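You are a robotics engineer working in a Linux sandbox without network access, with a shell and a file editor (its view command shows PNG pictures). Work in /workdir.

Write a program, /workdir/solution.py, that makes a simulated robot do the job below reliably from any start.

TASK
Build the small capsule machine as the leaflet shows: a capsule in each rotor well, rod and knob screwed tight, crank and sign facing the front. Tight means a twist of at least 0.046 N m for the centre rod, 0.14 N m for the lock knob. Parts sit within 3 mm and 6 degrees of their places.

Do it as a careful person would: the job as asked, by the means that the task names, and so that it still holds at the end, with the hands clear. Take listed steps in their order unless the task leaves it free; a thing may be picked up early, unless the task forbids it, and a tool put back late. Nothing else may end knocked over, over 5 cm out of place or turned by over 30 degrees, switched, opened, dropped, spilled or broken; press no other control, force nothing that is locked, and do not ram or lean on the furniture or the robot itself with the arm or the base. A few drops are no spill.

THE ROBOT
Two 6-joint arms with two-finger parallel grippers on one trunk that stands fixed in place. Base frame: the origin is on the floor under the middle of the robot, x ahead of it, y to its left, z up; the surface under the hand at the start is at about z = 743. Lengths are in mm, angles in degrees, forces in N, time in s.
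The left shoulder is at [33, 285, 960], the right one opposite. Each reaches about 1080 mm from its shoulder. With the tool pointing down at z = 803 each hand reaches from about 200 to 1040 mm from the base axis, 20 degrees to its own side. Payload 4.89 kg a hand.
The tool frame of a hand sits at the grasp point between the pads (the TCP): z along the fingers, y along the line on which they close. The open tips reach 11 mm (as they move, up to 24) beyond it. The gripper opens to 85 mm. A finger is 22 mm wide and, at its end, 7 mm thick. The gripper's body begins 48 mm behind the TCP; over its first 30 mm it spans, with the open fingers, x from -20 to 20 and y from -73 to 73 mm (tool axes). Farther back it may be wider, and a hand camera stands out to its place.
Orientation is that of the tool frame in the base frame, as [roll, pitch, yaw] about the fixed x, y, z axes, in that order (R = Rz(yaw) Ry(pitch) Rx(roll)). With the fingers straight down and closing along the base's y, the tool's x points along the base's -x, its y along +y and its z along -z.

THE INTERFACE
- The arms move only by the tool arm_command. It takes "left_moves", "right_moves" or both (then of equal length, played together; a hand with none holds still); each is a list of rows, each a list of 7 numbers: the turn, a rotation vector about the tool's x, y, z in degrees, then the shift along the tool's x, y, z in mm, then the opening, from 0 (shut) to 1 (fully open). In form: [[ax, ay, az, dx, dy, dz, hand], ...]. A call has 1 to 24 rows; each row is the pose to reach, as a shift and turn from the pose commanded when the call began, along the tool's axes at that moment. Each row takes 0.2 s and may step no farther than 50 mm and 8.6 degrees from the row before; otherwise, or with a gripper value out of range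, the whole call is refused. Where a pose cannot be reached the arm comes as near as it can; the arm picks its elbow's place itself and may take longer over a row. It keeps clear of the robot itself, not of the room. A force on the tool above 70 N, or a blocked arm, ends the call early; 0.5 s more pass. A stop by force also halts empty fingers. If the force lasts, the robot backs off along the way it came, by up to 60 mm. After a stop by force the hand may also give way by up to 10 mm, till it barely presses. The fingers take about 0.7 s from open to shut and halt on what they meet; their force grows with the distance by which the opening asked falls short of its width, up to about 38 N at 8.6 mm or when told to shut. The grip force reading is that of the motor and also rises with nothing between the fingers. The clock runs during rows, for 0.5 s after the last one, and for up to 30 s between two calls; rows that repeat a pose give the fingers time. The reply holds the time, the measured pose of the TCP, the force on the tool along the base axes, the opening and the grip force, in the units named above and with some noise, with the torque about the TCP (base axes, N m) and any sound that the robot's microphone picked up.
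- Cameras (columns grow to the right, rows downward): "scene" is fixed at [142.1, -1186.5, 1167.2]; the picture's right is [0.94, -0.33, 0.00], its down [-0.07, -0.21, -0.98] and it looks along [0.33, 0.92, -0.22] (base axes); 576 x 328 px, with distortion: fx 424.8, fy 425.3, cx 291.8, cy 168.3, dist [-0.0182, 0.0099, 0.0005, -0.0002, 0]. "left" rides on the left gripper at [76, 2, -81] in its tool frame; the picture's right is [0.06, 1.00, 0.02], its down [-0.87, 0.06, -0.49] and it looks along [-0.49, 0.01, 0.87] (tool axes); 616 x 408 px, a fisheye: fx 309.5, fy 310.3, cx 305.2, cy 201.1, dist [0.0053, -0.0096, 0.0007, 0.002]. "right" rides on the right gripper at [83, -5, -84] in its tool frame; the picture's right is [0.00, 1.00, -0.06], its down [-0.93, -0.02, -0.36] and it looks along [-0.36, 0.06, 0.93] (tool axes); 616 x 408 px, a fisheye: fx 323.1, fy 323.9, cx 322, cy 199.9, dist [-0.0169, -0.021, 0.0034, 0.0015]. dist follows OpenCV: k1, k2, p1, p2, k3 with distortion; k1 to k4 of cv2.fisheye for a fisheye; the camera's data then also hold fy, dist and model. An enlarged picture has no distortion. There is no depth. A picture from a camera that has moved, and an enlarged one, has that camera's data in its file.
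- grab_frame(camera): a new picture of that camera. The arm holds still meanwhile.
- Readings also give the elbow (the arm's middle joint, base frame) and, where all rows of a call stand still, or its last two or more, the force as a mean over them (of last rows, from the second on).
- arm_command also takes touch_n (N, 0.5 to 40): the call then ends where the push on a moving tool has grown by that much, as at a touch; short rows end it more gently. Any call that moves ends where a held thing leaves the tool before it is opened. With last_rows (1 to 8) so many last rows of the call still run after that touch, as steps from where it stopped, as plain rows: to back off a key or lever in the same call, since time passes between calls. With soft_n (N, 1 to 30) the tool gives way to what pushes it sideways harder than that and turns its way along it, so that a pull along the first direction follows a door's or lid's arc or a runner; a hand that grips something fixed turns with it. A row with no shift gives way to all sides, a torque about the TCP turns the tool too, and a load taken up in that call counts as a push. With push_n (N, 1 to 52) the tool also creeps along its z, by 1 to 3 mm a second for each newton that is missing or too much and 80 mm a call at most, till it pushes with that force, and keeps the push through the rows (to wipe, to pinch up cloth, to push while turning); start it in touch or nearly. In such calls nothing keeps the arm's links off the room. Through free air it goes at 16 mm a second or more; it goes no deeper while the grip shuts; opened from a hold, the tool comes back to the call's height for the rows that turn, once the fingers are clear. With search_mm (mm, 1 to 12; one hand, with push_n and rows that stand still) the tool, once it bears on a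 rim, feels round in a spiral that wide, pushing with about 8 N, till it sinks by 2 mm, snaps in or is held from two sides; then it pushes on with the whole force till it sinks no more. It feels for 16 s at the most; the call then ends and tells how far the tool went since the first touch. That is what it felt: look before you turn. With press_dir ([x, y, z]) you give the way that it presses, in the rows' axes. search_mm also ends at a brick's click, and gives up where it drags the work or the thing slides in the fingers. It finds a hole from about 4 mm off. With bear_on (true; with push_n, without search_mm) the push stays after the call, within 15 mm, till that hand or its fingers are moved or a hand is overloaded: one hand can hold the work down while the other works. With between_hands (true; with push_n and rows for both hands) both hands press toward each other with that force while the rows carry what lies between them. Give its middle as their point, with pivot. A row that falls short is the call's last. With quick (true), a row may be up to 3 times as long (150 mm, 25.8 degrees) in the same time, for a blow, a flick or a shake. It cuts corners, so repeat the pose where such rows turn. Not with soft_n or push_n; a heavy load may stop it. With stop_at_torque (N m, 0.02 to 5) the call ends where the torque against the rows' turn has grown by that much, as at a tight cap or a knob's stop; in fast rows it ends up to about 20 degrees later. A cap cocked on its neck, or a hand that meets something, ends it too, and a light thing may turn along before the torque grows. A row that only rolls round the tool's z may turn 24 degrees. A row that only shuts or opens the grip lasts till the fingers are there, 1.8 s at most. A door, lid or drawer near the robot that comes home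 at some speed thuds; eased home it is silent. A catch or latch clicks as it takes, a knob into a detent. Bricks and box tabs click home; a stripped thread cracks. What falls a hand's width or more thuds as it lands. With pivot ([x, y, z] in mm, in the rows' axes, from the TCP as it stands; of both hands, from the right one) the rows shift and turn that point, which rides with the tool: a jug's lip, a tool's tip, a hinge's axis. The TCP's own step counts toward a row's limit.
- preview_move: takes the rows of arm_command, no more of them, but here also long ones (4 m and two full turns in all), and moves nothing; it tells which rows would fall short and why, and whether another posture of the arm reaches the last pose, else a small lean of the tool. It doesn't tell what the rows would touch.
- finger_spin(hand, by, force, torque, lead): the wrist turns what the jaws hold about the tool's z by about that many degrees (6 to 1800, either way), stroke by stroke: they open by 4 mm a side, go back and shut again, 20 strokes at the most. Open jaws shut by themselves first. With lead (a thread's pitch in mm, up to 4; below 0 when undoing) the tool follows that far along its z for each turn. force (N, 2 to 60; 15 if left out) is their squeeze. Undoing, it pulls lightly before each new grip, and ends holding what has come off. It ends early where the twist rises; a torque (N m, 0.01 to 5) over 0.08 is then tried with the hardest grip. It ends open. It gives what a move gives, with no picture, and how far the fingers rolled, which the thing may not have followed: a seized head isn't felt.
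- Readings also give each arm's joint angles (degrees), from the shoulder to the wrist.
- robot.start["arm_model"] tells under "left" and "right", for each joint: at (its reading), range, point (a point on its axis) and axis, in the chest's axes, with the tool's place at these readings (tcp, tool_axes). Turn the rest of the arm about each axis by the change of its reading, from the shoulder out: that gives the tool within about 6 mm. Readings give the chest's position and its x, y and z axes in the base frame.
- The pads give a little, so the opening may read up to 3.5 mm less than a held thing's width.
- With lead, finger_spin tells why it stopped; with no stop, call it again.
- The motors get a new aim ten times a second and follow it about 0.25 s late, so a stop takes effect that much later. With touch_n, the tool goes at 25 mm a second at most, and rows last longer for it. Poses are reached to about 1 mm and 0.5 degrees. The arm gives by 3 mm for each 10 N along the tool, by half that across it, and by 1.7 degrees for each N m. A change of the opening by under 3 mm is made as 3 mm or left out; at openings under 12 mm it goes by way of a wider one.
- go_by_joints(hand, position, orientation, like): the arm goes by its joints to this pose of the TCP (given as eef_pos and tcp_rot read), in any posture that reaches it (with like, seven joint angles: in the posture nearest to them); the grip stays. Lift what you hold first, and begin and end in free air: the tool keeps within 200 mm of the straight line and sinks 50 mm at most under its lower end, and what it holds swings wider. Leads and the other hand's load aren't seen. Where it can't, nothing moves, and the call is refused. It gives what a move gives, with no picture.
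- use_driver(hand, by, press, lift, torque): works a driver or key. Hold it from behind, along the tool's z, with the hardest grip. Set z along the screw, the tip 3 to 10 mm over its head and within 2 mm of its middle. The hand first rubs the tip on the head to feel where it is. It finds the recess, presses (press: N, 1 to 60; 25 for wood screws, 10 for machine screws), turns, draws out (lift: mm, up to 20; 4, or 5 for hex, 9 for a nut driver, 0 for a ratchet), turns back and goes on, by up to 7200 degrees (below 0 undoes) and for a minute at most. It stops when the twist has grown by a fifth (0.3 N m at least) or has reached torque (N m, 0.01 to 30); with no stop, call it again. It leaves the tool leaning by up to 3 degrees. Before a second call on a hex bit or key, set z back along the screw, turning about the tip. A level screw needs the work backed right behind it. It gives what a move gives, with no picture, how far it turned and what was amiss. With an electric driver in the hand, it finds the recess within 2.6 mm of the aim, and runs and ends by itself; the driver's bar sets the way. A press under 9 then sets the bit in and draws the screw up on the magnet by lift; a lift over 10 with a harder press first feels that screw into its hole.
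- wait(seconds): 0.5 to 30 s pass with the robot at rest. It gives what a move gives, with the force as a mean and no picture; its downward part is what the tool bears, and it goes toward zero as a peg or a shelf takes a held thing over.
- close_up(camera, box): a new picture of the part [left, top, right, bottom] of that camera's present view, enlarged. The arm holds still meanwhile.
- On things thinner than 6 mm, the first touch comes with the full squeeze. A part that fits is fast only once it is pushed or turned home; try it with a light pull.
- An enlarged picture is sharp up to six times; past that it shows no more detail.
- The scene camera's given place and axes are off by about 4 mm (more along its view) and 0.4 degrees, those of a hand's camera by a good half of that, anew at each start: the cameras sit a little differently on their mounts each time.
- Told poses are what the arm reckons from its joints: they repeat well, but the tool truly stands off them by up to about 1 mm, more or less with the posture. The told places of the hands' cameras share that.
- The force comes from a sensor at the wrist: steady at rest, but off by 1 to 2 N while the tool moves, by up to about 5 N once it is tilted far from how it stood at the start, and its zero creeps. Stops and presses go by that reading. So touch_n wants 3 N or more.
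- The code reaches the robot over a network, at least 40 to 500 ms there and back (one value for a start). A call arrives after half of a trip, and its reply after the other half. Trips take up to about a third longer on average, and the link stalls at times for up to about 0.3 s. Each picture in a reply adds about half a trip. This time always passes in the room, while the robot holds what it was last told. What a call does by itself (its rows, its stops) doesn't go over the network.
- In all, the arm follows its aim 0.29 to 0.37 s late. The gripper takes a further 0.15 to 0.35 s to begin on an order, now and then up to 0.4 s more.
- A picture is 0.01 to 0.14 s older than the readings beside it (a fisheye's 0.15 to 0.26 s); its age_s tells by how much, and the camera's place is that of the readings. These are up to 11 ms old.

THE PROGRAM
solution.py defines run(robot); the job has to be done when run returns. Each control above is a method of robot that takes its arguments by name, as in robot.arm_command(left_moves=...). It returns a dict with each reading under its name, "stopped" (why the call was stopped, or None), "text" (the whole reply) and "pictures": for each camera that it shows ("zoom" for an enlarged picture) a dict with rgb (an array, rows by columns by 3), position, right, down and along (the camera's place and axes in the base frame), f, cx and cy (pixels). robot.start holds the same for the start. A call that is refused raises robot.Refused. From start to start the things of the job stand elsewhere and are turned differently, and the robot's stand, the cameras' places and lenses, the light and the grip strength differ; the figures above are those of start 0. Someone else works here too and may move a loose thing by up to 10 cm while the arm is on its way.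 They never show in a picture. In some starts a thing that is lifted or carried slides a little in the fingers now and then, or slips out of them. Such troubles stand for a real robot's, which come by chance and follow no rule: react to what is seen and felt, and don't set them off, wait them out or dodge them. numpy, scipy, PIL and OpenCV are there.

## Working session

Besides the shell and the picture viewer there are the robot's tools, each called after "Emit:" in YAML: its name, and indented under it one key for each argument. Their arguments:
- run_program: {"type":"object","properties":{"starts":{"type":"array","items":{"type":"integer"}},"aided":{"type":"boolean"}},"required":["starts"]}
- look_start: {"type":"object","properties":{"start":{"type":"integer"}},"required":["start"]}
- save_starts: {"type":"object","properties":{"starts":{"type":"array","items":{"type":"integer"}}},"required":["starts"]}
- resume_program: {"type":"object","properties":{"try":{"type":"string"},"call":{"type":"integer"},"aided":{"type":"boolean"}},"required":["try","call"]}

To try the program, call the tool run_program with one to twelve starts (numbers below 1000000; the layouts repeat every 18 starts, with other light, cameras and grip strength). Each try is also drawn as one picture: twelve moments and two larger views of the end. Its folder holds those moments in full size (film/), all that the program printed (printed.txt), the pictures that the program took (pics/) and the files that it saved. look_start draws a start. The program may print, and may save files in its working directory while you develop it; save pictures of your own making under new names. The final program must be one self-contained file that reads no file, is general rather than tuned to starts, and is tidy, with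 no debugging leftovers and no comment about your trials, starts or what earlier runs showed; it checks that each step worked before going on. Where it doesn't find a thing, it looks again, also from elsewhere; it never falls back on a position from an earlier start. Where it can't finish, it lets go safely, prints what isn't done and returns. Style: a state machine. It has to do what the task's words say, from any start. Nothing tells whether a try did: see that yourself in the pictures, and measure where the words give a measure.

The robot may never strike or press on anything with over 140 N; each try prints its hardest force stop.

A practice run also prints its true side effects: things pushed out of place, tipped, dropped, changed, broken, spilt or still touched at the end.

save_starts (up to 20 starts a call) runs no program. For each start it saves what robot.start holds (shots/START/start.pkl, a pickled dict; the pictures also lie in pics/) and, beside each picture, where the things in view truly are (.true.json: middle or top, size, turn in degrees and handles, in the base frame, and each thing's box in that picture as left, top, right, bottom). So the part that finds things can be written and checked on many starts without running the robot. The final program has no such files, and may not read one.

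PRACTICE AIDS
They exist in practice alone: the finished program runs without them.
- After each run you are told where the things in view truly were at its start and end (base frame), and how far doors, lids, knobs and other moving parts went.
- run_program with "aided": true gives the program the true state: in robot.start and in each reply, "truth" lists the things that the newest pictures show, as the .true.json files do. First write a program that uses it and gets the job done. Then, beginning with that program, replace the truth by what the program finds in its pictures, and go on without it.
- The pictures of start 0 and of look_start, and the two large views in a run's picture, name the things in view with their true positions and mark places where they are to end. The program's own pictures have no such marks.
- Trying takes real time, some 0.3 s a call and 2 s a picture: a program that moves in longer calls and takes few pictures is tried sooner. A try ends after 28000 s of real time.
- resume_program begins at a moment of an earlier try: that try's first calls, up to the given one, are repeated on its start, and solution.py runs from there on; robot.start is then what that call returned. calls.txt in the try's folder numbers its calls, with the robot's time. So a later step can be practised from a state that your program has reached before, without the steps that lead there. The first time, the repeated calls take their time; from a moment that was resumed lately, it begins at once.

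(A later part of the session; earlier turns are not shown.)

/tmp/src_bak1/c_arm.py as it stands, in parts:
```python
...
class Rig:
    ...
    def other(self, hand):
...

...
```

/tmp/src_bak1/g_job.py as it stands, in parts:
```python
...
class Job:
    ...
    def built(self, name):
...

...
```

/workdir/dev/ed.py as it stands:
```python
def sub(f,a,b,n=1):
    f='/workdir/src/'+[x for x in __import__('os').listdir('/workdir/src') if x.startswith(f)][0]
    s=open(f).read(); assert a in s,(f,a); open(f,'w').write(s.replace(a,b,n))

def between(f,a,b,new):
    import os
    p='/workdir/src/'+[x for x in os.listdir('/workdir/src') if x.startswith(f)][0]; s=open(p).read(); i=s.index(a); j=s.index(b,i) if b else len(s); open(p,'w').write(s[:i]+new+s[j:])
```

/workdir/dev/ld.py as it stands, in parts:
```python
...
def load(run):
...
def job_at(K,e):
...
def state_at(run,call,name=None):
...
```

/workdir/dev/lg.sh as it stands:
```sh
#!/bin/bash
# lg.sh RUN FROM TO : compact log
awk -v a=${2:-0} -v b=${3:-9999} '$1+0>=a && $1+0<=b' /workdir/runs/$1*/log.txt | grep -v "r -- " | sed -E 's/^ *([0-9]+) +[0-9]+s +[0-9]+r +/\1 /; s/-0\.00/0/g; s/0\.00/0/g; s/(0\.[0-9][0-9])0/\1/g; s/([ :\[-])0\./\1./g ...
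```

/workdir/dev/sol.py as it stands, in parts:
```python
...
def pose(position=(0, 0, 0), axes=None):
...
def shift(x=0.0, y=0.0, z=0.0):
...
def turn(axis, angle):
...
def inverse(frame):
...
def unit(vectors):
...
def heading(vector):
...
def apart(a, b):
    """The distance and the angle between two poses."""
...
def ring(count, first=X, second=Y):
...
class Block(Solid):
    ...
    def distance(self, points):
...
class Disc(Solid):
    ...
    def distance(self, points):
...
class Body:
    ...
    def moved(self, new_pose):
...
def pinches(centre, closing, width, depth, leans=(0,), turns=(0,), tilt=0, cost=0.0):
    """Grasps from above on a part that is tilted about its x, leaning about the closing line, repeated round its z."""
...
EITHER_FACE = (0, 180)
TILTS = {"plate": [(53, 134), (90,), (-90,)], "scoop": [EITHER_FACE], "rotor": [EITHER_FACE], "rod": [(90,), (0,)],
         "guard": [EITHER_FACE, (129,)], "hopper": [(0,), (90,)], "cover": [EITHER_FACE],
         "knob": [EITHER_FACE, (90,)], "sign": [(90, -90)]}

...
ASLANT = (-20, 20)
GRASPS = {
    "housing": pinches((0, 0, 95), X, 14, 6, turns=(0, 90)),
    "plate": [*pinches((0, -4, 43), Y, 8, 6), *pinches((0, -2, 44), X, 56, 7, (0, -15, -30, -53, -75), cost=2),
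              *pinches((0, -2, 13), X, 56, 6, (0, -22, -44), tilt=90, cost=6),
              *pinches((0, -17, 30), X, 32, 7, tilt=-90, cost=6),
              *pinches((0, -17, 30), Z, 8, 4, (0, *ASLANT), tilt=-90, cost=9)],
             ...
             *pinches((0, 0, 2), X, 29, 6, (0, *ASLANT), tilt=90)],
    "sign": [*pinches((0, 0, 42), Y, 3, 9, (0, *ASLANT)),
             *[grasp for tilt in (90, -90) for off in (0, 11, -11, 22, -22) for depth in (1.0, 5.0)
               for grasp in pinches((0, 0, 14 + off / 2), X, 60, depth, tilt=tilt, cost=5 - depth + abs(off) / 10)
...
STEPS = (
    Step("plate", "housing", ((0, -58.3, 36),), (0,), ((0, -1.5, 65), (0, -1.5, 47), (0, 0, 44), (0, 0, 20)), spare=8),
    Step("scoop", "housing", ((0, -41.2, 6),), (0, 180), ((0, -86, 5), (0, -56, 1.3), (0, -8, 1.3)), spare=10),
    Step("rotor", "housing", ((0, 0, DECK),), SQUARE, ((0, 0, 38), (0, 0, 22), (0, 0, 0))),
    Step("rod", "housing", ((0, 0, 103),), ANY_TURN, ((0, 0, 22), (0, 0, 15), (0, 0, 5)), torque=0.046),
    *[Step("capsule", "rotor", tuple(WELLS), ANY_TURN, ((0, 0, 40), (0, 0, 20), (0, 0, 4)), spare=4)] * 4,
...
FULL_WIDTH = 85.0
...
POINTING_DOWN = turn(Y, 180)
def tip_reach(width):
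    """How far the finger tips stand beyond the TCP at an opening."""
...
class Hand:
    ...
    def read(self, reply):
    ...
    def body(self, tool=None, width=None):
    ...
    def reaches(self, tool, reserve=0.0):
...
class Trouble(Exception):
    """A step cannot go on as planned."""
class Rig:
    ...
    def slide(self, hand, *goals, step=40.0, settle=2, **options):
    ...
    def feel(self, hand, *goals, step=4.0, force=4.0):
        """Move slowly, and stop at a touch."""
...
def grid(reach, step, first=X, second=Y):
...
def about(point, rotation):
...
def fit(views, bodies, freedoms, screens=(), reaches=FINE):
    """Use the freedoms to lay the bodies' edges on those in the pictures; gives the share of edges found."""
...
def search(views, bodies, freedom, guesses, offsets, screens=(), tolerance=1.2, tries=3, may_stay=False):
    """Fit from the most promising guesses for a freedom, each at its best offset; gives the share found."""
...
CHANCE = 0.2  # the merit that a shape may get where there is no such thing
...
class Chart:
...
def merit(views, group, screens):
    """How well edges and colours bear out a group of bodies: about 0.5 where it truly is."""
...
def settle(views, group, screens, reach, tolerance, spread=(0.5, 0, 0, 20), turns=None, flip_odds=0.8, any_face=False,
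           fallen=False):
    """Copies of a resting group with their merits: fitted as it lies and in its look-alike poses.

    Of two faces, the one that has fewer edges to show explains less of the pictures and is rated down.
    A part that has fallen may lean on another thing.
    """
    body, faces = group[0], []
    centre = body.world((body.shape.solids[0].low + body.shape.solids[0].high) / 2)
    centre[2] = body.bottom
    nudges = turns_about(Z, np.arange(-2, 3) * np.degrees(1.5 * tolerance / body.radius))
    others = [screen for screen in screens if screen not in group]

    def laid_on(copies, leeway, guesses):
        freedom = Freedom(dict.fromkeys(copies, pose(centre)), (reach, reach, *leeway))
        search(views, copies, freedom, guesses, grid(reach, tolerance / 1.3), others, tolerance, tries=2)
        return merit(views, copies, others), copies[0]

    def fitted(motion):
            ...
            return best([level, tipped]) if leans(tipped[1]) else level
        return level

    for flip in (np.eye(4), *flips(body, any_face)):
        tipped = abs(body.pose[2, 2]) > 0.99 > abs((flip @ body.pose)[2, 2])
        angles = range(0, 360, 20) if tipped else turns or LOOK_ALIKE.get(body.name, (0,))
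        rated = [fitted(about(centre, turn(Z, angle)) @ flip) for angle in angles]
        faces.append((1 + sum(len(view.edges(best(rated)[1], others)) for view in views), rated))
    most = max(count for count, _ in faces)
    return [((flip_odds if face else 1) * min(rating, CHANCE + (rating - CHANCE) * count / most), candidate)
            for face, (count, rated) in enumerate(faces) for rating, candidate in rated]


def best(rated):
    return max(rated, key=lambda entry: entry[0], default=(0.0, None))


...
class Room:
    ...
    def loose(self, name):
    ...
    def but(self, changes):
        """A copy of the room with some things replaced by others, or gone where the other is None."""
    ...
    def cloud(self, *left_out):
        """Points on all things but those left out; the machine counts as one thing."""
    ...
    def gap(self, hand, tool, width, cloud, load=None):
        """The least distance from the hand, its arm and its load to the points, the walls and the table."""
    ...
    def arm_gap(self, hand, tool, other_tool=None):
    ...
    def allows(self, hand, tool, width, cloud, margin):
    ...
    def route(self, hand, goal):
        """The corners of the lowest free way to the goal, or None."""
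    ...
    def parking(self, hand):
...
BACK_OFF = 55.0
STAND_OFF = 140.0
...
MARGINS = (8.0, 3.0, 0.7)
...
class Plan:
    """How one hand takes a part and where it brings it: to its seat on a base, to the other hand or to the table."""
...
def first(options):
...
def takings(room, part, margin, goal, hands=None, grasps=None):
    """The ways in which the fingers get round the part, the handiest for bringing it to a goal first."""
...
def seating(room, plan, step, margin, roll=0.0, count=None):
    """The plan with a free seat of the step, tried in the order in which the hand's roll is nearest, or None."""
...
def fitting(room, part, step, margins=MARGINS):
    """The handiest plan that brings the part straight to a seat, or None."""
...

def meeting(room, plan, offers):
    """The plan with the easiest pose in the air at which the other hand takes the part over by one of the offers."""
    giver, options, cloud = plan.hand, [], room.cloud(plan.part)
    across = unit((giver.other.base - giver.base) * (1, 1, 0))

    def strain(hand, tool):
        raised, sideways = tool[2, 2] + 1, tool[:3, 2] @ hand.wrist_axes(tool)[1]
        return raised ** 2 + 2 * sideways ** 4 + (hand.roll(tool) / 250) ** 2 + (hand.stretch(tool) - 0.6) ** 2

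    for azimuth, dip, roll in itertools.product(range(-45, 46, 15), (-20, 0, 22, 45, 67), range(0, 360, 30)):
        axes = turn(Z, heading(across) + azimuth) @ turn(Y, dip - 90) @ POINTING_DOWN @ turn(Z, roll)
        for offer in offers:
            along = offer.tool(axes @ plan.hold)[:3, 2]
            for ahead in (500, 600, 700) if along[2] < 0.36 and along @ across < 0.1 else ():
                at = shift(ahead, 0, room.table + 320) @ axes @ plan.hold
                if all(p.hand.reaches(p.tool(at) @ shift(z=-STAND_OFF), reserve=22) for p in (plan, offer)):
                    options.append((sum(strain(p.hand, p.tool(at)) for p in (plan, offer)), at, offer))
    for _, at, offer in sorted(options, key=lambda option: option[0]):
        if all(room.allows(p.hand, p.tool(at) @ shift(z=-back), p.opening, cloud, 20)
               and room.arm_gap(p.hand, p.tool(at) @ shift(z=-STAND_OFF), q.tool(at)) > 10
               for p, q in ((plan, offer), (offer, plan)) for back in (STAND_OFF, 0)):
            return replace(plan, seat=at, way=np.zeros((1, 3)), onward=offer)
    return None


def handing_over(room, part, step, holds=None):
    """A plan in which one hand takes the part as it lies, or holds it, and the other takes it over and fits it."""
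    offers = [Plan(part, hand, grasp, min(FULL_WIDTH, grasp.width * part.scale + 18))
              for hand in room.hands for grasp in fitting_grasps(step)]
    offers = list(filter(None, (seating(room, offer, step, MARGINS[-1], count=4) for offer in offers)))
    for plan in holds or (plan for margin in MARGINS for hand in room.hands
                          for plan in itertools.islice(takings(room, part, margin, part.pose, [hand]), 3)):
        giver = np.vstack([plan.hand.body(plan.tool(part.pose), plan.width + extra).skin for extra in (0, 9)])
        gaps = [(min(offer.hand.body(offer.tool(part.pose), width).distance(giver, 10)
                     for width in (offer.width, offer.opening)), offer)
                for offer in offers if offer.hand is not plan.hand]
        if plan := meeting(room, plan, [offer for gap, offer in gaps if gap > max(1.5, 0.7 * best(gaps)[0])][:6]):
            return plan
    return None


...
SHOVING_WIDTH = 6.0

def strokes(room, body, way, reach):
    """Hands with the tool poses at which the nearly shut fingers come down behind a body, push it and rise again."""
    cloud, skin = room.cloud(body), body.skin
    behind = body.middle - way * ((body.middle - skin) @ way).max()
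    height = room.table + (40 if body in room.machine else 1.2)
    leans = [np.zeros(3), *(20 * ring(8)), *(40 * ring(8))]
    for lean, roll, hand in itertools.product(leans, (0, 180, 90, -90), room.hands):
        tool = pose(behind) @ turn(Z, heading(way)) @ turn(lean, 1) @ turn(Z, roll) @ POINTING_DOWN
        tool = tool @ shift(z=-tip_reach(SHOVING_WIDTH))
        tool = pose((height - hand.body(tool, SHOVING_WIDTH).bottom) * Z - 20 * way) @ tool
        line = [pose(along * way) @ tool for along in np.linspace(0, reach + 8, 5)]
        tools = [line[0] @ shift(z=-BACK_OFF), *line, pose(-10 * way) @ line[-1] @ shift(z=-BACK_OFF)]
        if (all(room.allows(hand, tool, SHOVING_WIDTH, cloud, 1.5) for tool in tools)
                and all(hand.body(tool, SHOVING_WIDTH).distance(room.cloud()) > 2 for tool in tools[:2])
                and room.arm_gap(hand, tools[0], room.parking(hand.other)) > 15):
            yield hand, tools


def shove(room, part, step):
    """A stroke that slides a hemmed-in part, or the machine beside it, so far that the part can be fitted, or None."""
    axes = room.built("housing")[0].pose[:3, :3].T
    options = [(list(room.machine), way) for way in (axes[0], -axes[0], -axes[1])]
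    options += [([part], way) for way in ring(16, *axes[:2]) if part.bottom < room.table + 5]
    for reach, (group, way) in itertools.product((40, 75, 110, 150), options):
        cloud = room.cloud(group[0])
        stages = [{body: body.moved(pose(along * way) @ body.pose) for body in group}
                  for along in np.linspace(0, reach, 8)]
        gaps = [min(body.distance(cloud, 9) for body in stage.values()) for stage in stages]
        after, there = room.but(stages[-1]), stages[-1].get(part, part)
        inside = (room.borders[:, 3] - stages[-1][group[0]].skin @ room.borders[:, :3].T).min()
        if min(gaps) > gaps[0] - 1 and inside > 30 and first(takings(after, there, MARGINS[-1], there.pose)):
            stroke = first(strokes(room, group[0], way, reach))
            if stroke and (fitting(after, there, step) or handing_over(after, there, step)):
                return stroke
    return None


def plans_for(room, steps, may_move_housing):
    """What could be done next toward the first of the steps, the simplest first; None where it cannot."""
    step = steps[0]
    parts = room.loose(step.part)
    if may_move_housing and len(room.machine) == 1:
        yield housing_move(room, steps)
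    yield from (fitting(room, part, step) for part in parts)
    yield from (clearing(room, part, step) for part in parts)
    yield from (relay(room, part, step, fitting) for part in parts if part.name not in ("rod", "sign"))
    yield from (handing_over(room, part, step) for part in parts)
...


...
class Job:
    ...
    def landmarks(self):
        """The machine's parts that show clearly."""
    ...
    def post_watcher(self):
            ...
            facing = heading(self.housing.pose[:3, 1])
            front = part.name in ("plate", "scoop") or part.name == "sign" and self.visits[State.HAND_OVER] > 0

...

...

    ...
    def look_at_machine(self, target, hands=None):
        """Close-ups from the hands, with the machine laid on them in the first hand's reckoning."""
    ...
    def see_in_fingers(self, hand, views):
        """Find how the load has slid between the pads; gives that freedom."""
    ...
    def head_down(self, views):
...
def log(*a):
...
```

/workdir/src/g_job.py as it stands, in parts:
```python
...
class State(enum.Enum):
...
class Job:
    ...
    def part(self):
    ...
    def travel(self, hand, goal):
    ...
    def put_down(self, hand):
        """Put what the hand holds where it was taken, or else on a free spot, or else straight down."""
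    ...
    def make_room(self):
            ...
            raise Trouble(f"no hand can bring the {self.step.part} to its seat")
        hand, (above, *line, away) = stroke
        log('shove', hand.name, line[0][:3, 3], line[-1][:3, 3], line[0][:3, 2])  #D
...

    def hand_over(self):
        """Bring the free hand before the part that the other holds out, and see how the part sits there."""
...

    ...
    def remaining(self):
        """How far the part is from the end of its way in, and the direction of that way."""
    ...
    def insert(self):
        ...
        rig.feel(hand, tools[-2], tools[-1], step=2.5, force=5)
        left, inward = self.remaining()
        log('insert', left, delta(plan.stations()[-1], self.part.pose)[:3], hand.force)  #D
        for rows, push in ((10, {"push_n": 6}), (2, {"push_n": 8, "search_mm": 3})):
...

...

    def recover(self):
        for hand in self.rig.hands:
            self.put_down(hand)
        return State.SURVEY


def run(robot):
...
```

```bash
cd /workdir; dev/lg.sh 028_start123 489 503 200 | grep -v "find\|things"; dev/lg.sh 028_start123 80 96 170; dev/lg.sh 028_start123 108 112 170 | grep housing;  dev/lg.sh 028_start114 102 146 170 | grep -v "find\|things"
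```

```text
489 truth (((625.0 -165.0) 3 90 5.0)) ([626.00 -165.00 2.00])
489 shove left [549.60 -126.19 808.57] [575.14 -85.55 808.57] [.18 .29 -.94]
495 TROUBLE no free way for the left hand
496 TROUBLE no free way for the left hand
497 TROUBLE no free way for the left hand
498 TROUBLE no free way for the left hand
499 TROUBLE no free way for the left hand
500 TROUBLE no free way for the left hand
502 end; left to do: (sign) cpu 375.4
80 machine (0.865 .911) [.68 -.39 .85 -.34] [-.27 -.35 .30]
80 in hand .609 [.02 .18 .37 .18 -.24 -.34]
83 machine (0.862 .802) [.04 -.08 .76 -.09] [.45 -.13 -.26]
83 in hand .575 [0 1.32 -.10 .84 -.08 -.01]
84 > arm_command (stopped in row 6 (left hand): touch)
84 insert 36.7 [.41 -36.74 -.05] [.30 -.90 -1.30]
85 pushed 18.6 [.38 -18.63 .35 -.03 -.18 .01] [.50 -1.30 -.50]
86 search -35.6 [-.13 35.60 .15 -.03 -.18 -.09] [-2.00 .20 -1.60]
91 push .89
94 TROUBLE the machine is not where it was
110 housing .578 ([593.31 -56.25 743.43] -114.9 .95)
102 truth (((684.0 -21.0) 11 180 159.0)) ([683.00 -22.00 12.00])
102 plan scoop right seat 2.0 70.4 [0 -9.49 1.22]
107 hover (0.447 .279 .421 .283) .353 [-.44 -.40 -1.56 0 0 -.15]
109 > arm_command (stopped in row 11 (right hand): touch)
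109 grip 71.2 52.4 [-.19 -1.10 -5.61] [-.20 -.50 .60]
111 TROUBLE the fingers missed the scoop
129 housing .568 ([557.98 -37.21 736.29] 1.458 .936)
135 truth (((730.0 -54.0) 11 180 159.0)) ([728.00 -55.00 12.00])
135 plan scoop right seat 2.0 70.4 [0 -9.49 1.22]
140 hover (0.478 .275 .436 .295) .413 [-.91 -1.14 -1.59 0 0 .06]
143 grip 52.4 52.4 [.14 .05 .11] [0 -.30 .70]
```

```bash
cd /workdir && python3 - <<'E'
import glob,json,collections,re
c=collections.defaultdict(collections.Counter)
for d in glob.glob('shots/*'):
    seen={}
    for f in glob.glob(d+'/**/*.true.json',recursive=True):
        j=json.load(open(f)); 
        for t in (j if isinstance(j,list) else j.get('things',[])): seen[t['name']]=round(t.get('tilt',0))
    for k,v in seen.items(): c[k][v]+=1
for k,v in c.items(): print(k,dict(v.most_common(5)))
for name in ('scoop','rotor','cover','guard','knob'):
    out=[]
    for f in sorted(glob.glob('runs/02[1348]*/log.txt')):
        L=open(f).read().split('\n'); cur=None
        for l in L:
            w=l.split()
            if len(w)>4 and w[3]=='plan': cur=w[4]
            if len(w)>4 and w[3]=='hover' and cur==name:
                r=list(map(float,re.search(r'\((.*?)\)',l)[1].split())); n=2 if name=='scoop' and len(r)==4 else 4 if name=='cover' and len(r)==8 else 1
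                out.append(f"{f[6:8]}/{f[14:17]}:{w[0]} {max(r[:n]):.2f} {max(r[n:2*n],default=0):.2f} s{re.search(r'[)] (....)',l)[1]}".replace('0.','.'))
    print(name,' | '.join(out))
E
```

```text
machine housing {0: 38}
prize scoop {0: 38}
coin plate {53: 38}
capsule rotor {0: 38}
mini capsule {0: 38}
rotor guard {0: 38}
capsule hopper {0: 38}
hopper cover {0: 38}
header sign {0: 38}
centre rod {0: 38}
lock knob {0: 38}
capsule holder {0: 36}
leaflet {0: 13}
slotted holder {0: 27}
scoop 21/120:62 .60 .41 s.88 | 21/121:73 .58 .31 s.97 | 21/122:73 .57 .35 s.93 | 21/123:72 .61 .41 s.92 | 21/124:61 .61 .41 s.93 | 21/125:72 .60 .40 s.91 | 23/126:63 .60 .40 s.87 | 23/127:98 .62 .41 s.87 | 23/128:75 .57 .40 s.86 | 23/130:72 .57 .36 s.94 | 23/131:97 .59 .40 s.92 | 28/110:96 .61 .41 s.92 | 28/112:70 .59 .36 s.94 | 28/114:74 .56 .35 s.93 | 28/114:107 .45 .42 s.35 | 28/114:140 .48 .44 s.41 | 28/118:72 .59 .40 s.86 | 28/121:73 .58 .31 s.96 | 28/121:105 .64 .40 s.96 | 28/123:72 .61 .41 s.94
rotor 21/120:84 .62 .33 s.96 | 21/121:97 .62 .30 s.97 | 21/122:96 .59 .29 s.94 | 21/123:95 .61 .32 s.97 | 21/125:95 .57 .23 s.94 | 23/126:85 .60 .27 s.96 | 23/127:121 .61 .33 s.97 | 23/128:98 .59 .30 s.90 | 23/128:124 .64 .27 s.86 | 23/130:97 .60 .32 s.97 | 23/131:129 .62 .31 s.97 | 28/110:119 .61 .33 s.96 | 28/110:151 .64 .23 s.98 | 28/112:95 .60 .33 s.97 | 28/112:128 .67 .28 s.98 | 28/114:163 .62 .35 s.96 | 28/118:95 .62 .28 s.97 | 28/118:128 .65 .29 s.96 | 28/118:160 .64 .30 s.94 | 28/121:129 .64 .30 s.97 | 28/123:151 .61 .32 s.98
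cover 21/120:240 .61 .24 s.88 | 21/121:260 .58 .23 s.88 | 21/122:262 .55 .23 s.95 | 21/123:261 .52 .22 s.94 | 21/123:287 .58 .23 s.92 | 21/125:257 .51 .23 s.77 | 23/126:254 .62 .25 s.82 | 23/127:285 .62 .24 s.87 | 23/128:284 .58 .21 s.95 | 23/130:264 .54 .21 s.87 | 23/131:288 .54 .21 s.92 | 28/110:443 .59 .24 s.84 | 28/112:340 .54 .22 s.95 | 28/114:433 .61 .26 s.82 | 28/118:355 .60 .23 s.82 | 28/121:329 .58 .23 s.85 | 28/121:362 .62 .25 s.93 | 28/123:401 .53 .23 s.90
guard 21/120:202 .57 .36 s.92 | 21/121:218 .58 .35 s.94 | 21/122:223 .57 .36 s.91 | 21/123:220 .57 .36 s.95 | 21/125:217 .58 .36 s.89 | 23/126:204 .58 .36 s.93 | 23/127:245 .57 .35 s.93 | 23/128:242 .59 .34 s.96 | 23/130:226 .57 .37 s.95 | 23/131:250 .58 .35 s.95 | 28/110:371 .58 .32 s.95 | 28/112:300 .59 .38 s.93 | 28/114:319 .59 .35 s.91 | 28/114:351 .63 .39 s.90 | 28/114:383 .63 .27 s.92 | 28/118:315 .59 .37 s.92 | 28/121:289 .58 .34 s.95 | 28/123:308 .02 .03 s.12 | 28/123:329 .61 .25 s.93 | 28/123:362 .60 .35 s.96
knob 21/120:260 .49 .28 s.91 | 21/120:272 .51 .28 s.85 | 21/121:279 .51 .28 s.80 | 21/122:283 .51 .28 s.71 | 21/122:309 .32 .20 s.38 | 21/122:314 .49 .41 s.38 | 21/122:433 .56 .32 s.72 | 21/123:308 .50 .27 s.69 | 21/125:276 .50 .30 s.82 | 23/126:275 .50 .28 s.85 | 23/127:304 .51 .28 s.76 | 23/128:303 .51 .29 s.69 | 23/128:382 .55 .32 s.72 | 23/130:283 .52 .28 s.72 | 23/131:308 .51 .29 s.75 | 28/110:462 .51 .29 s.78 | 28/110:494 .56 .33 s.74 | 28/112:359 .52 .29 s.80 | 28/114:452 .51 .28 s.73 | 28/118:374 .52 .28 s.84 | 28/121:382 .52 .28 s.88 | 28/123:423 .50 .28 s.74
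```

```bash
cd /workdir/dev && cat > t31.py <<'E'
from ld import *
job,K=state_at('028_start123',496,'SURVEY'); room=job.room; h=job.rig.hands[0]
print(h.pose.round(2),h.width,h.opening,room.table)
for w in (6,85): print(w,room.gap(h,h.pose,w,room.cloud()),[(t.name,round(h.body(h.pose,w).distance(t.skin),1)) for t in room.things if h.body(h.pose,w).distance(t.skin)<30])
for dz in (15,30,60,100,150): print(dz,room.gap(h,shift(z=dz)@h.pose,85,room.cloud()))
E
python3 t31.py
```

```text
[[  -0.5    -0.85    0.18  560.5 ]
 [  -0.8     0.53    0.29 -109.4 ]
 [  -0.34   -0.     -0.94  859.8 ]
 [   0.      0.      0.      1.  ]] 6.5 85.0 742.4449686729039
6 -3.1125647545634365 [('housing', np.float64(8.0)), ('rotor', np.float64(5.6)), ('capsule', np.float64(3.7)), ('guard', np.float64(24.4)), ('hopper', np.float64(-3.1)), ('cover', np.float64(5.3)), ('knob', np.float64(30.0))]
85 -0.48970178423621746 [('housing', np.float64(20.8)), ('rotor', np.float64(24.9)), ('hopper', np.float64(-0.5)), ('cover', np.float64(6.3)), ('knob', np.float64(30.0))]
15 -0.0841061538120016
30 0.18290710753387174
60 3.5289492574400967
100 30
150 30
```

```bash
cd /workdir/dev && python3 - <<'E'
from ed import *
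sub('e_','''    body, faces = group[0], []
''','''    body, faces, shares = group[0], [], {}
''')
sub('e_','''        search(views, copies, freedom, guesses, grid(reach, tolerance / 1.3), others, tolerance, tries=2)
''','''        shares[copies[0]] = search(views, copies, freedom, guesses, grid(reach, tolerance / 1.3), others, tolerance, 2)
''')
between('e_','    most = max(count for count, _ in faces)','def best','''    most, surest = max(count for count, _ in faces), 0.01 + max(shares[best(rated)[1]] for _, rated in faces)
    return [((flip_odds if face else 1) * min(rating, CHANCE + (rating - CHANCE) * count / most)
             * min(1.0, 0.25 + shares[candidate] / surest), candidate)
            for face, (count, rated) in enumerate(faces) for rating, candidate in rated]


''')
sub('e_','''    Of two faces, the one that has fewer edges to show explains less of the pictures and is rated down.
''','''    Of two faces, one is rated down if it has fewer edges to show, or if far fewer of them are found.
''')
# shove: come back the same way, and move the model along
between('f_','def strokes','def plans_for','''def strokes(room, body, way, reach):
    """Hands with the tool poses at which the nearly shut fingers stand over, behind and at the end of a push."""
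    cloud, skin = room.cloud(body), body.skin
    behind = body.middle - way * ((body.middle - skin) @ way).max()
    height = room.table + (40 if body in room.machine else 1.2)
    leans = [np.zeros(3), *(20 * ring(8)), *(40 * ring(8))]
    for lean, roll, hand in itertools.product(leans, (0, 180, 90, -90), room.hands):
        tool = pose(behind) @ turn(Z, heading(way)) @ turn(lean, 1) @ turn(Z, roll) @ POINTING_DOWN
        tool = tool @ shift(z=-tip_reach(SHOVING_WIDTH))
        tool = pose((height - hand.body(tool, SHOVING_WIDTH).bottom) * Z - 20 * way) @ tool
        tools = [tool @ shift(z=-BACK_OFF)] + [pose(along * way) @ tool for along in np.linspace(0, reach + 8, 5)]
        if (all(room.allows(hand, tool, SHOVING_WIDTH, cloud, 1.5) for tool in tools)
                and all(hand.body(tool, SHOVING_WIDTH).distance(room.cloud()) > 2 for tool in tools[:2])
                and room.arm_gap(hand, tools[0], room.parking(hand.other)) > 15):
            yield hand, *tools[:2], tools[-1]


def shove(room, part, step):
    """A hemmed-in part, or the machine beside it, with a stroke that slides it so far that the part can be fitted."""
    axes = room.built("housing")[0].pose[:3, :3].T
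    options = [(list(room.machine), way) for way in (axes[0], -axes[0], -axes[1])]
    options += [([part], way) for way in ring(16, *axes[:2]) if part.bottom < room.table + 5]
    for reach, (group, way) in itertools.product((40, 75, 110, 150), options):
        cloud = room.cloud(group[0])
        stages = [{body: body.moved(pose(along * way) @ body.pose) for body in group}
                  for along in np.linspace(0, reach, 8)]
        gaps = [min(body.distance(cloud, 9) for body in stage.values()) for stage in stages]
        after, there = room.but(stages[-1]), stages[-1].get(part, part)
        inside = (room.borders[:, 3] - stages[-1][group[0]].skin @ room.borders[:, :3].T).min()
        if min(gaps) > gaps[0] - 1 and inside > 30 and first(takings(after, there, MARGINS[-1], there.pose)):
            stroke = first(strokes(room, group[0], way, reach))
            if stroke and (fitting(after, there, step) or handing_over(after, there, step)):
                return group, *stroke
    return None


''')
between('g_','        hand, (above, *line, away) = stroke','    def hand_over','''        group, hand, above, behind, end = stroke
        log('shove', hand.name, behind[:3, 3], end[:3, 3], behind[:3, 2])  #D
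        hand.opening = SHOVING_WIDTH
        self.travel(hand, above)
        self.rig.feel(hand, behind, step=5)
        if apart(hand.pose, behind)[0] < 3:
            self.rig.feel(hand, end, step=5, force=20)
            for body in group:
                body.pose = pose((hand.pose - behind)[:3, 3]) @ body.pose
            self.rig.slide(hand, behind, step=15)
        self.rig.slide(hand, above, step=15)
        return State.SURVEY

''')
sub('g_','''            self.put_down(hand)
        return State.SURVEY''','''            self.put_down(hand)
            if self.room.gap(hand, hand.pose, FULL_WIDTH, self.room.cloud()) < 3:
                self.rig.feel(hand, hand.aim @ shift(z=-BACK_OFF), step=5)
        return State.SURVEY''')
sub('g_','''    def recover(self):
''','''    def recover(self):
        """Empty the hands and draw them clear, to look at everything anew."""
''')
sub('g_','''                left, inward = self.remaining()
                log('search\'''','''                if near < self.remaining()[0] < left - 3:
                    rig.feel(hand, pose(self.remaining()[0] * inward) @ hand.aim, step=2.5, force=5)
                left, inward = self.remaining()
                log('search\'''')
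sub('b_','"sign": [(90, -90)]}','"sign": [(90, -90), EITHER_FACE]}')
sub('b_','''    "sign": [*pinches((0, 0, 42), Y, 3, 9, (0, *ASLANT)),
''','''    "sign": [*pinches((0, 0, 42), Y, 3, 9, (0, *ASLANT)), *pinches((0, 0, 8), Y, 3, 9, (0, *ASLANT), tilt=180),
''')
E
sed -n '/    def align/,/    def remaining/p' ../src/g_job.py
```

```text
    def align(self):
        """See how the part sits in the fingers and where its seat is, and bring it to the mouth of the seat."""
        plan, part, hand, things = self.plan, self.part, self.plan.hand, self.room.things
        if self.watcher is None:
            self.post_watcher()
        for look in range(2):
            views, freedoms = self.look_at_machine(plan.stations()[-2][:3, 3])
            freedoms.append(self.see_in_fingers(hand, views))
            if plan.base is not self.housing:
                freedoms.append(free(plan.base, (0.3, 0.3, 0.2, 0, 0, 0.5)))
            fit(views, [*self.landmarks(), part], freedoms, things, (1.5, 1.0, 0.6, 0.5))
            shot('work_' + part.name, views, [*self.landmarks(), part], things)  #D
            hand.hold = inverse(hand.pose) @ part.pose
            if part.name == "capsule":
                hand.hold = pose(carry(inverse(hand.pose), part.middle), plan.hold[:3, :3]) @ shift(z=-plan.width / 2)
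            if part.name == "sign" and look == 0 and self.head_down(views):
                return State.TURN_OVER
            if look == 0:
                self.rig.feel(hand, *[station @ inverse(hand.hold) for station in plan.stations()[:-1]], step=6)
        return State.INSERT

    def head_down(self, views):
        sign, others = self.part, [thing for thing in self.room.things if thing is not self.part]
        turned = sign.moved(about(sign.middle, turn(sign.pose[:3, 1], 180)) @ sign.pose)
        log('head', merit(views, [sign], others), merit(views, [turned], others))  #D
        return merit(views, [turned], others) > 1.15 * merit(views, [sign], others)

    def turn_over(self):
        """The sign hangs head down: the other hand is to take it by its free edge."""
        plan, sign, hand = self.plan, self.part, self.plan.hand
        sign.pose = about(sign.middle, turn(sign.pose[:3, 1], 180)) @ sign.pose
        hand.hold = inverse(hand.pose) @ sign.pose
        grasp = replace(plan.grasp, tips=about(sign.shape.middle, turn(Y, 180)) @ plan.grasp.tips)
        plan = handing_over(self.room, sign, self.step, [Plan(sign, hand, grasp, plan.opening)])
        if plan is None:
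            raise Trouble("the sign cannot be turned over")
        self.plan = plan
        return State.CARRY

    def remaining(self):
```

```bash
cd /workdir/dev && python3 - <<'E'
from ed import *
sub('g_','self.head_down(views):','self.hangs_wrong(views[1:]):')
between('g_','    def head_down','    def remaining','''    def hangs_wrong(self, views):
        """Tell by its print whether the sign hangs otherwise than was thought; if so, put its model right."""
        plan, sign, hand = self.plan, self.part, self.plan.hand
        others = [thing for thing in self.room.things if thing is not sign]

        def turned(axis):
            return sign.moved(sign.pose @ about(sign.shape.middle * sign.scale, turn(axis, 180)))

        rating, axis = best([(odds * merit(views, [turned(axis)], others), axis)
                             for axis, odds in ((Z, 0.8), (Y, 0.8), (X, 0.75))])
        log('head', merit(views, [sign], others), rating, axis)  #D
        if rating <= merit(views, [sign], others):
            return False
        sign.pose = turned(axis).pose
        hand.hold = inverse(hand.pose) @ sign.pose
        tips = about(sign.shape.middle, turn(axis, 180)) @ plan.grasp.tips
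        self.plan = Plan(sign, hand, replace(plan.grasp, tips=tips), plan.opening)
        return True

    def turn_over(self):
        """Turn the sign round, or let the other hand take it by its free edge."""
        room, held = self.room, self.plan
        plan = seating(room, held, self.step, MARGINS[-1]) or handing_over(room, self.part, self.step, [held])
        if plan is None:
            raise Trouble("the sign cannot be turned over")
        self.plan = plan
        return State.CARRY

''')
E
cd .. && python3 build.py offline && cd dev && cat > t32.py <<'E'
"""sign check at ALIGN and hover ratings, offline"""
from ld import *
import sys,sol
L=[]; sol.log=lambda *a: L.append(a)
for run in sys.argv[1:]:
    K=load(run); out=[]
    for e in K[1:]:
        if e['tag']=='align_sign' and not any('sign:' in o for o in out):
            r=[]
            for ax in (0*Z,Z,Y,X):
                job,views=job_at(K,e); p=job.part; job.plan=Plan(p,views[0].hand,GRASPS['sign'][0]); it=iter(views); job.rig.close_up=lambda *a: next(it); job.state=State.ALIGN; job.steps=[STEPS[-1]]
                views,fr=job.look_at_machine(np.zeros(3),[v.hand for v in views]); views[0].hand.load=p; fr.append(job.see_in_fingers(views[0].hand,views)); fit(views,[*job.landmarks(),p],fr,job.room.things,(1.5,1,.6,.5))
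                p.pose=p.pose@about(p.shape.middle*p.scale,turn(ax,180)); w=job.hangs_wrong(views[1:]); r.append(f"{'xyz'[L[-1][3].argmax()] if w else '-'}{L[-1][2]/L[-1][1]:.2f}")
            out.append('sign: '+' '.join(r))
        if e['tag'].startswith('hover') and e['tag'][6:] in TILTS:
            job,views=job_at(K,e); p=job.part
            rated=settle(views,[p],job.room.things,10,1.2,(0.7,0,0,20),(0,)*(len(views)==1),1.0)
            r,b=best([(1.1*rated[0][0],rated[0][1]),*rated]); other=max([x for x,c in rated if apart(c.pose,b.pose)[1]>30 and (abs(c.pose[2,2]-b.pose[2,2])>.3 or p.name in('plate','sign'))],default=0)
            if apart(p.pose,b.pose)[1]>30 or other>0.85*r: out.append(f"{p.name}@{e['call']} {r:.2f}/{other:.2f} turn{apart(p.pose,b.pose)[1]:.0f}")
    print(run[-3:],' | '.join(out),flush=True)
E
export OMP_NUM_THREADS=1; (python3 t32.py 028_start1{10,12,14,18,21,23} 019_start11{4,5,6} > /tmp/a.txt 2>&1 & python3 t32.py 021_start12{0,1,2,3,5} 023_start1{26,27,28,30,31} > /tmp/b.txt 2>&1; wait); cat /tmp/a.txt /tmp/b.txt
```

```text
110 sign@533 0.77/0.74 turn2 | sign@566 0.95/0.86 turn0 | sign@616 0.93/0.85 turn0 | sign: -0.62 z1.15 y1.03 x1.08
112 sign@404 0.64/0.59 turn1 | sign@437 0.94/0.86 turn0 | sign: -0.58 z1.21 y1.10 x1.13
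114 scoop@107 0.42/0.35 turn180 | scoop@140 0.44/0.34 turn180 | sign@491 0.66/0.60 turn180 | sign@525 0.35/0.32 turn0 | sign@598 0.46/0.42 turn0 | sign@656 0.24/0.21 turn180 | sign@661 0.20/0.18 turn180 | sign@689 0.22/0.20 turn0
118 sign@465 0.56/0.53 turn180 | sign@498 0.57/0.53 turn180 | sign@503 0.55/0.49 turn180 | sign: z1.19 -0.58 x1.11 y1.11
121 sign@419 0.72/0.69 turn1 | sign@452 0.89/0.80 turn0 | sign: -0.59 z1.13 y1.09 x1.04
123 guard@308 0.03/0.01 turn180 | sign@461 0.52/0.50 turn2
114 sign@346 0.78/0.74 turn0 | sign@371 0.46/0.43 turn0 | sign@392 0.73/0.68 turn2 | sign: -0.78 z1.20 -0.82 z1.43
115 sign@352 0.67/0.58 turn180 | sign: -0.80 z1.14 -0.80 z1.45
116 sign@330 0.72/0.70 turn0 | sign: -0.80 z1.18 -0.80 z1.43
120 sign@334 0.62/0.58 turn1 | sign: -0.59 z1.15 y1.08 x1.09
121 sign@319 0.75/0.72 turn1 | sign: -0.81 z1.10 -0.79 z1.48
122 sign@458 0.65/0.64 turn0 | sign: -0.60 z1.18 y1.07 x1.11
123 sign@350 0.53/0.51 turn0 | sign: -0.57 z1.20 y1.13 x1.15
125 sign@326 0.66/0.64 turn0 | sign: -0.61 z1.14 y1.05 x1.08
126 sign@350 0.70/0.63 turn180 | sign: -0.60 z1.19 y1.07 x1.10
127 sign@339 0.54/0.53 turn0 | sign: -0.58 z1.19 y1.11 x1.11
128 sign@408 0.75/0.74 turn0 | sign: -0.78 z1.18 -0.82 z1.45
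130 sign: -0.78 z1.12 -0.82 z1.52
131 sign@347 0.65/0.65 turn1 | sign: -0.59 z1.20 y1.08 x1.11
```

```bash
cd /workdir/dev && python3 - <<'E'
from ed import *
sub('b_','"sign": [(90, -90), EITHER_FACE]}','"sign": [(90, -90), (0,)]}')
sub('b_',''' *pinches((0, 0, 8), Y, 3, 9, (0, *ASLANT), tilt=180),
''','''
''')
sub('g_','((Z, 0.8), (Y, 0.8), (X, 0.75))','((Z, 0.87), (Y, 0.87), (X, 0.82))')
sub('g_','part.name == "sign" and self.visits[State.HAND_OVER] > 0','part.name == "sign" and self.visits[State.RECOVER] > 0')
E
cd .. && cat > dev/x_flip.py <<'E'
_run = run; _over = Job.hand_over; _mk = Job.make_plan
def run(robot):
    done = []
    def make_plan(self):
        if not done:
            done.append(1); s = self.room.loose('sign')[0]
            s.pose = s.pose @ about(s.shape.middle * s.scale, turn(Y, 180))
        return _mk(self)
    Job.make_plan = make_plan
    _run(robot)
E
python3 - <<'E'
import pickle
print([s[:2] for s in pickle.load(open('/workdir/runs/028_start112/states.pkl','rb')) if 425<s[0]<440])
E
python3 build.py resume=028_start112:432 extra=dev/x_flip.py
```

```text
[(426, 'INVENTORY'), (432, 'PLAN'), (432, 'APPROACH'), (437, 'GRIP')]
resume /workdir/runs/028_start112 (432, 'PLAN')
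```

Emit:
resume_program:
  try: "028_start112"
  call: 432
  aided: true

```text
start 112: the program ran to its end; ended at 1671 s after 131 calls; force stops 0; side effects: none; picture: runs/029_start112/film.png
truly, at the start (base frame, mm): machine housing middle [701.0, -184.0, 799.0], turned -41.0 degrees; prize scoop middle [569.0, 272.0, 757.0], turned -128.0 degrees; coin plate middle [509.0, -207.0, 755.0], turned 27.0 degrees; capsule rotor middle [499.0, 46.0, 760.0], turned -101.0 degrees; mini capsule middle [675.0, 96.0, 767.0], turned 110.0 degrees; mini capsule middle [678.0, 60.0, 767.0], turned -62.0 degrees; mini capsule middle [681.0, 25.0, 767.0], turned -28.0 degrees; mini capsule middle [684.0, -11.0, 767.0], turned -73.0 degrees; rotor guard middle [624.0, -321.0, 756.0], turned 135.0 degrees; capsule hopper middle [492.0, -91.0, 786.0], turned -87.0 degrees; hopper cover middle [717.0, -435.0, 756.0], turned -48.0 degrees; header sign middle [459.0, -449.0, 773.0], turned 86.0 degrees; centre rod middle [687.0, -46.0, 794.0], turned -86.0 degrees; lock knob middle [580.0, 117.0, 756.0], turned -97.0 degrees; slotted holder middle [462.0, -410.0, 754.0], turned -94.0 degrees; capsule holder middle [680.0, 30.0, 754.0], turned -85.0 degrees
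truly, at the end (base frame, mm): machine housing middle [725.0, -259.0, 799.0], turned -31.0 degrees; prize scoop middle [707.0, -290.0, 762.0], turned 149.0 degrees; coin plate middle [694.0, -311.0, 804.0], turned -31.0 degrees; capsule rotor middle [728.0, -256.0, 840.0], turned -31.0 degrees; mini capsule middle [713.0, -282.0, 839.0], turned 100.0 degrees; mini capsule middle [702.0, -242.0, 839.0], turned -92.0 degrees; mini capsule middle [752.0, -270.0, 839.0], turned -86.0 degrees; mini capsule middle [742.0, -231.0, 839.0], turned -73.0 degrees; rotor guard middle [728.0, -255.0, 863.0], turned 158.0 degrees; capsule hopper middle [727.0, -256.0, 865.0], turned -121.0 degrees; hopper cover middle [727.0, -256.0, 910.0], turned -31.0 degrees; header sign middle [747.0, -222.0, 932.0], turned -30.0 degrees; lock knob middle [727.0, -256.0, 930.0], turned 179.0 degrees; slotted holder middle [462.0, -410.0, 754.0], turned -94.0 degrees
TURN_OVER: the sign cannot be turned over
The machine is built.
```

```bash
cd /workdir && grep -v "find \|things\|level" runs/029_start112/log.txt | cut -c1-150 | awk '{$2="";$3="";print}'
```

```text
432   -- PLAN sign
432   plan sign left over 6.2 74.3 [0.00 0.00 0.00]
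432   -- APPROACH sign
437   hover (0.744 0.346 0.746 0.356 0.469 0.252 0.470 0.242 0.030 0.044 0.038 0.046) 0.792 [0.43 -0.05 -0.24 -0.00 0.02 0.00]
437   -- GRIP sign
440   > arm_command (stopped in row 13 (left hand): touch)
446   grip 56.1 56.3 [-0.28 0.44 -1.50] [1.60 -0.80 4.60]
447   -- CARRY sign
448   -- HAND_OVER sign
452   in hand 0.683 [-0.43 0.75 -0.21 0.12 0.01 0.08]
452   offered [-0.47 -0.00 -0.14 0.00 0.00 0.00]
452   -- GRIP sign
455   grip 2.7 2.8 [0.14 -0.31 -0.03] [-0.60 2.40 1.10]
458   -- CARRY sign
459   -- ALIGN sign
462   machine (0.774 0.787) [-0.20 1.46 -0.91 -0.22] [-1.96 1.09 -0.26]
462   in hand 0.565 [1.80 0.63 -0.06 0.42 -0.95 -0.31]
462   head 0.388 0.433 [0.00 1.00 0.00]
462   -- TURN_OVER sign
462   TROUBLE the sign cannot be turned over
462   -- RECOVER sign
463   > arm_command (stopped in row 5 (right hand): touch)
465   > arm_command (heard: thud)
465   -- SURVEY sign
481   housing 0.556 ([764.35 -196.05 745.38] -38.9 0.938)
481   -- INVENTORY sign
487   -- PLAN sign
487   -- SHOVE sign
487   shove left [809.49 -122.95 813.78] [757.34 -187.52 813.78] [0.07 -0.64 -0.77]
492   -- SURVEY sign
508   housing 0.555 ([727.14 -256.73 745.47] -30.7 0.938)
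508   -- INVENTORY sign
514   -- PLAN sign
514   plan sign right over 6.2 74.3 [0.00 0.00 0.00]
514   -- APPROACH sign
521   hover (0.792 0.287 0.794 0.293 0.477 0.202 0.520 0.200 0.082 0.022 0.093 0.018) 0.611 [0.74 -0.74 0.26 -0.00 -0.03 0.00]
521   -- GRIP sign
524   > arm_command (stopped in row 13 (right hand): touch)
530   grip 56.1 56.3 [-1.25 -0.61 -1.42] [0.40 0.00 4.80]
531   -- CARRY sign
533   -- HAND_OVER sign
537   in hand 0.480 [0.37 0.10 -0.24 0.69 -0.03 -0.11]
537   offered [-0.61 0.00 -0.64 0.00 -0.00 0.00]
537   -- GRIP sign
540   grip 2.7 2.8 [0.35 -0.27 0.21] [0.30 0.10 0.20]
543   -- CARRY sign
545   -- ALIGN sign
548   machine (0.816 0.727) [-0.28 0.38 -0.84 -0.27] [0.13 -1.21 -0.30]
548   in hand 0.577 [-0.18 -0.44 0.68 -0.00 -0.09 -0.22]
548   head 0.622 0.387 [0.00 1.00 0.00]
551   machine (0.805 0.759) [-0.24 0.02 -0.82 -0.13] [-0.31 -1.25 -0.09]
551   in hand 0.561 [-0.31 0.04 0.04 0.11 -0.20 -0.50]
551   -- INSERT sign
552   > arm_command (stopped in row 6 (left hand): touch)
552   insert 8.0 [0.43 -0.10 8.03] [1.90 0.10 0.90]
553   pushed 0.228 [0.13 -0.17 0.23 0.02 -0.30 -0.20] [2.40 -0.50 5.00]
553   -- RELEASE sign
555   -- CHECK sign
557   machine (0.823 0.708) [0.26 0.57 -0.87 -0.13] [0.18 -1.12 -0.16]
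557   SEATED sign 0.953 0.534 [0.24 -0.00 -0.02 -0.12 -0.13 0.22]
557   -- PLAN
557   -- INSPECT
561   machine (0.815) [-1.85 -0.42 0.54 0.32] [0.00 -0.00 -0.00]
561   SEATED scoop 0.936 0.532 [2.59 0.58 -2.27 0.00 -0.00 -0.00]
563   end; left to do: () cpu 140.1
```

```bash
cd /workdir/dev && cat > t33.py <<'E'
from ld import *
import sol,time
job,K=state_at('029_start112',462,'TURN_OVER'); room=job.room; held=job.plan
m=sol.meeting
def meet(room,plan,offers):
    print('offers',len(offers),[o.grasp.cost for o in offers]); giver=plan.hand; across=unit((giver.other.base-giver.base)*(1,1,0)); n=collections.Counter()
    for azimuth,dip,roll in itertools.product(range(-45,46,15),(-40,-20,0,22,45,67),range(0,360,30)):
        axes=turn(Z,heading(across)+azimuth)@turn(Y,dip-90)@POINTING_DOWN@turn(Z,roll)
        for offer in offers:
            along=offer.tool(axes@plan.hold)[:3,2]
            for ahead in (500,600,700):
                at=shift(ahead,0,room.table+320)@axes@plan.hold
                if along[2]<0.36 and all(p.hand.reaches(p.tool(at)@shift(z=-STAND_OFF),reserve=22) for p in (plan,offer)):
                    n[(azimuth,dip,ahead,*[(int(room.allows(p.hand,p.tool(at)@shift(z=-back),p.opening,room.cloud(plan.part),20))) for p in (plan,offer) for back in (STAND_OFF,0)])]+=1
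    print(n); return m(room,plan,offers)
sol.meeting=meet
print(handing_over(room,job.part,job.step,[held]) is not None)
E
python3 t33.py
```

```text
offers 1 [2.0]
Counter({(-15, -40, 500, 0, 1, 1, 1): 6, (0, -40, 500, 0, 1, 1, 1): 6, (0, -40, 600, 0, 0, 1, 1): 6, (15, -40, 600, 0, 0, 1, 1): 6, (-30, -40, 500, 0, 1, 1, 1): 5, (-15, -40, 600, 0, 0, 1, 1): 5, (0, -40, 700, 0, 0, 1, 1): 4, (15, -40, 500, 0, 0, 1, 1): 4, (15, -20, 600, 0, 0, 1, 1): 4, (-45, -40, 500, 0, 1, 1, 1): 3, (-45, -40, 500, 0, 1, 0, 1): 3, (-45, -20, 600, 1, 1, 0, 1): 3, (-30, -40, 600, 0, 1, 1, 1): 3, (-30, -40, 600, 0, 1, 0, 1): 3, (-30, -40, 700, 0, 0, 0, 1): 3, (-30, -20, 600, 1, 1, 0, 1): 3, (-30, 22, 600, 1, 1, 0, 0): 3, (30, -40, 500, 0, 0, 1, 1): 3, (45, -40, 500, 0, 0, 1, 1): 3, (-45, -40, 600, 0, 1, 0, 1): 2, (-45, -40, 600, 0, 1, 1, 1): 2, (-30, -40, 500, 0, 1, 0, 1): 2, (-30, -20, 600, 1, 1, 0, 0): 2, (-30, -20, 700, 1, 0, 0, 1): 2, (-15, -40, 600, 0, 0, 0, 0): 2, (-15, -40, 700, 0, 0, 0, 0): 2, (-15, -40, 700, 0, 0, 0, 1): 2, (-15, -40, 700, 0, 0, 1, 1): 2, (15, -20, 500, 1, 0, 1, 1): 2, (30, -20, 600, 0, 0, 1, 1): 2, (-45, 0, 600, 1, 1, 0, 0): 1, (-45, 0, 600, 1, 1, 0, 1): 1, (-45, 22, 600, 1, 1, 0, 1): 1, (-30, -20, 700, 1, 0, 0, 0): 1, (-30, 22, 600, 1, 1, 0, 1): 1, (-15, -40, 500, 0, 1, 0, 0): 1, (-15, -40, 500, 0, 1, 0, 1): 1, (-15, -40, 600, 0, 0, 0, 1): 1, (0, -40, 700, 0, 0, 0, 1): 1, (15, -20, 500, 1, 0, 0, 0): 1, (15, -20, 600, 1, 0, 0, 0): 1, (15, 22, 500, 1, 0, 0, 0): 1, (15, 22, 600, 1, 0, 0, 0): 1, (15, 22, 700, 1, 0, 0, 0): 1, (15, 22, 600, 1, 0, 0, 1): 1, (15, 22, 700, 1, 0, 0, 1): 1})
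False
```

```bash
cd /workdir/dev && python3 - <<'E'
from ed import *
sub('f_','def meeting(room, plan, offers):','def meeting(room, plan, offers, height):')
sub('f_','(-20, 0, 22, 45, 67), range(0, 360, 30)','(-40, -20, 0, 22, 45, 67), range(0, 360, 30)')
sub('f_','room.table + 320) @ axes','room.table + height) @ axes')
sub('f_','''        if plan := meeting(room, plan, [offer for gap, offer in gaps if gap > max(1.5, 0.7 * best(gaps)[0])][:6]):
            return plan
''','''        roomy = [offer for gap, offer in gaps if gap > max(1.5, 0.7 * best(gaps)[0])][:6]
        if met := first(meeting(room, plan, roomy, height) for height in (320, 440)):
            return met
''')
E
cd .. && python3 build.py resume=029_start112:462 && cd dev && python3 - <<'E'
from ld import *
job,K=state_at('029_start112',462,'TURN_OVER'); room=job.room; held=job.plan
p=handing_over(room,job.part,job.step,[held]); print(p and (p.seat.round(2), p.tool(p.seat)[:3,2], room.route(p.hand,p.tool(p.seat)) is not None))
E
```

```text
resume /workdir/runs/029_start112 (462, 'TURN_OVER')
(array([[   0.71,   -0.59,    0.38,  503.01],
       [   0.23,    0.71,    0.66,    5.21],
       [  -0.66,   -0.38,    0.64, 1190.6 ],
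       [   0.  ,    0.  ,    0.  ,    1.  ]]), array([0.38, 0.66, 0.64]), False)
```

Emit:
resume_program:
  try: "029_start112"
  call: 462
  aided: true

```text
start 112: the program ran to its end; ended at 1595 s after 79 calls; force stops 0; side effects: none; picture: runs/030_start112/film.png
truly, at the start (base frame, mm): machine housing middle [701.0, -184.0, 799.0], turned -41.0 degrees; prize scoop middle [569.0, 272.0, 757.0], turned -128.0 degrees; coin plate middle [509.0, -207.0, 755.0], turned 27.0 degrees; capsule rotor middle [499.0, 46.0, 760.0], turned -101.0 degrees; mini capsule middle [675.0, 96.0, 767.0], turned 110.0 degrees; mini capsule middle [678.0, 60.0, 767.0], turned -62.0 degrees; mini capsule middle [681.0, 25.0, 767.0], turned -28.0 degrees; mini capsule middle [684.0, -11.0, 767.0], turned -73.0 degrees; rotor guard middle [624.0, -321.0, 756.0], turned 135.0 degrees; capsule hopper middle [492.0, -91.0, 786.0], turned -87.0 degrees; hopper cover middle [717.0, -435.0, 756.0], turned -48.0 degrees; header sign middle [459.0, -449.0, 773.0], turned 86.0 degrees; centre rod middle [687.0, -46.0, 794.0], turned -86.0 degrees; lock knob middle [580.0, 117.0, 756.0], turned -97.0 degrees; slotted holder middle [462.0, -410.0, 754.0], turned -94.0 degrees; capsule holder middle [680.0, 30.0, 754.0], turned -85.0 degrees
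truly, at the end (base frame, mm): machine housing middle [763.0, -198.0, 799.0], turned -39.0 degrees; prize scoop middle [740.0, -225.0, 762.0], turned 141.0 degrees; coin plate middle [725.0, -245.0, 804.0], turned -39.0 degrees; capsule rotor middle [766.0, -195.0, 840.0], turned -39.0 degrees; mini capsule middle [748.0, -218.0, 839.0], turned 91.0 degrees; mini capsule middle [742.0, -176.0, 839.0], turned -107.0 degrees; mini capsule middle [788.0, -213.0, 839.0], turned -97.0 degrees; mini capsule middle [783.0, -172.0, 839.0], turned -88.0 degrees; rotor guard middle [766.0, -195.0, 863.0], turned 150.0 degrees; capsule hopper middle [765.0, -195.0, 865.0], turned -129.0 degrees; hopper cover middle [766.0, -195.0, 910.0], turned -39.0 degrees; header sign middle [791.0, -165.0, 932.0], turned -39.0 degrees; lock knob middle [766.0, -195.0, 930.0], turned 171.0 degrees; slotted holder middle [462.0, -410.0, 754.0], turned -94.0 degrees
CARRY: the right hand did not arrive: out of reach
The machine is built.
```

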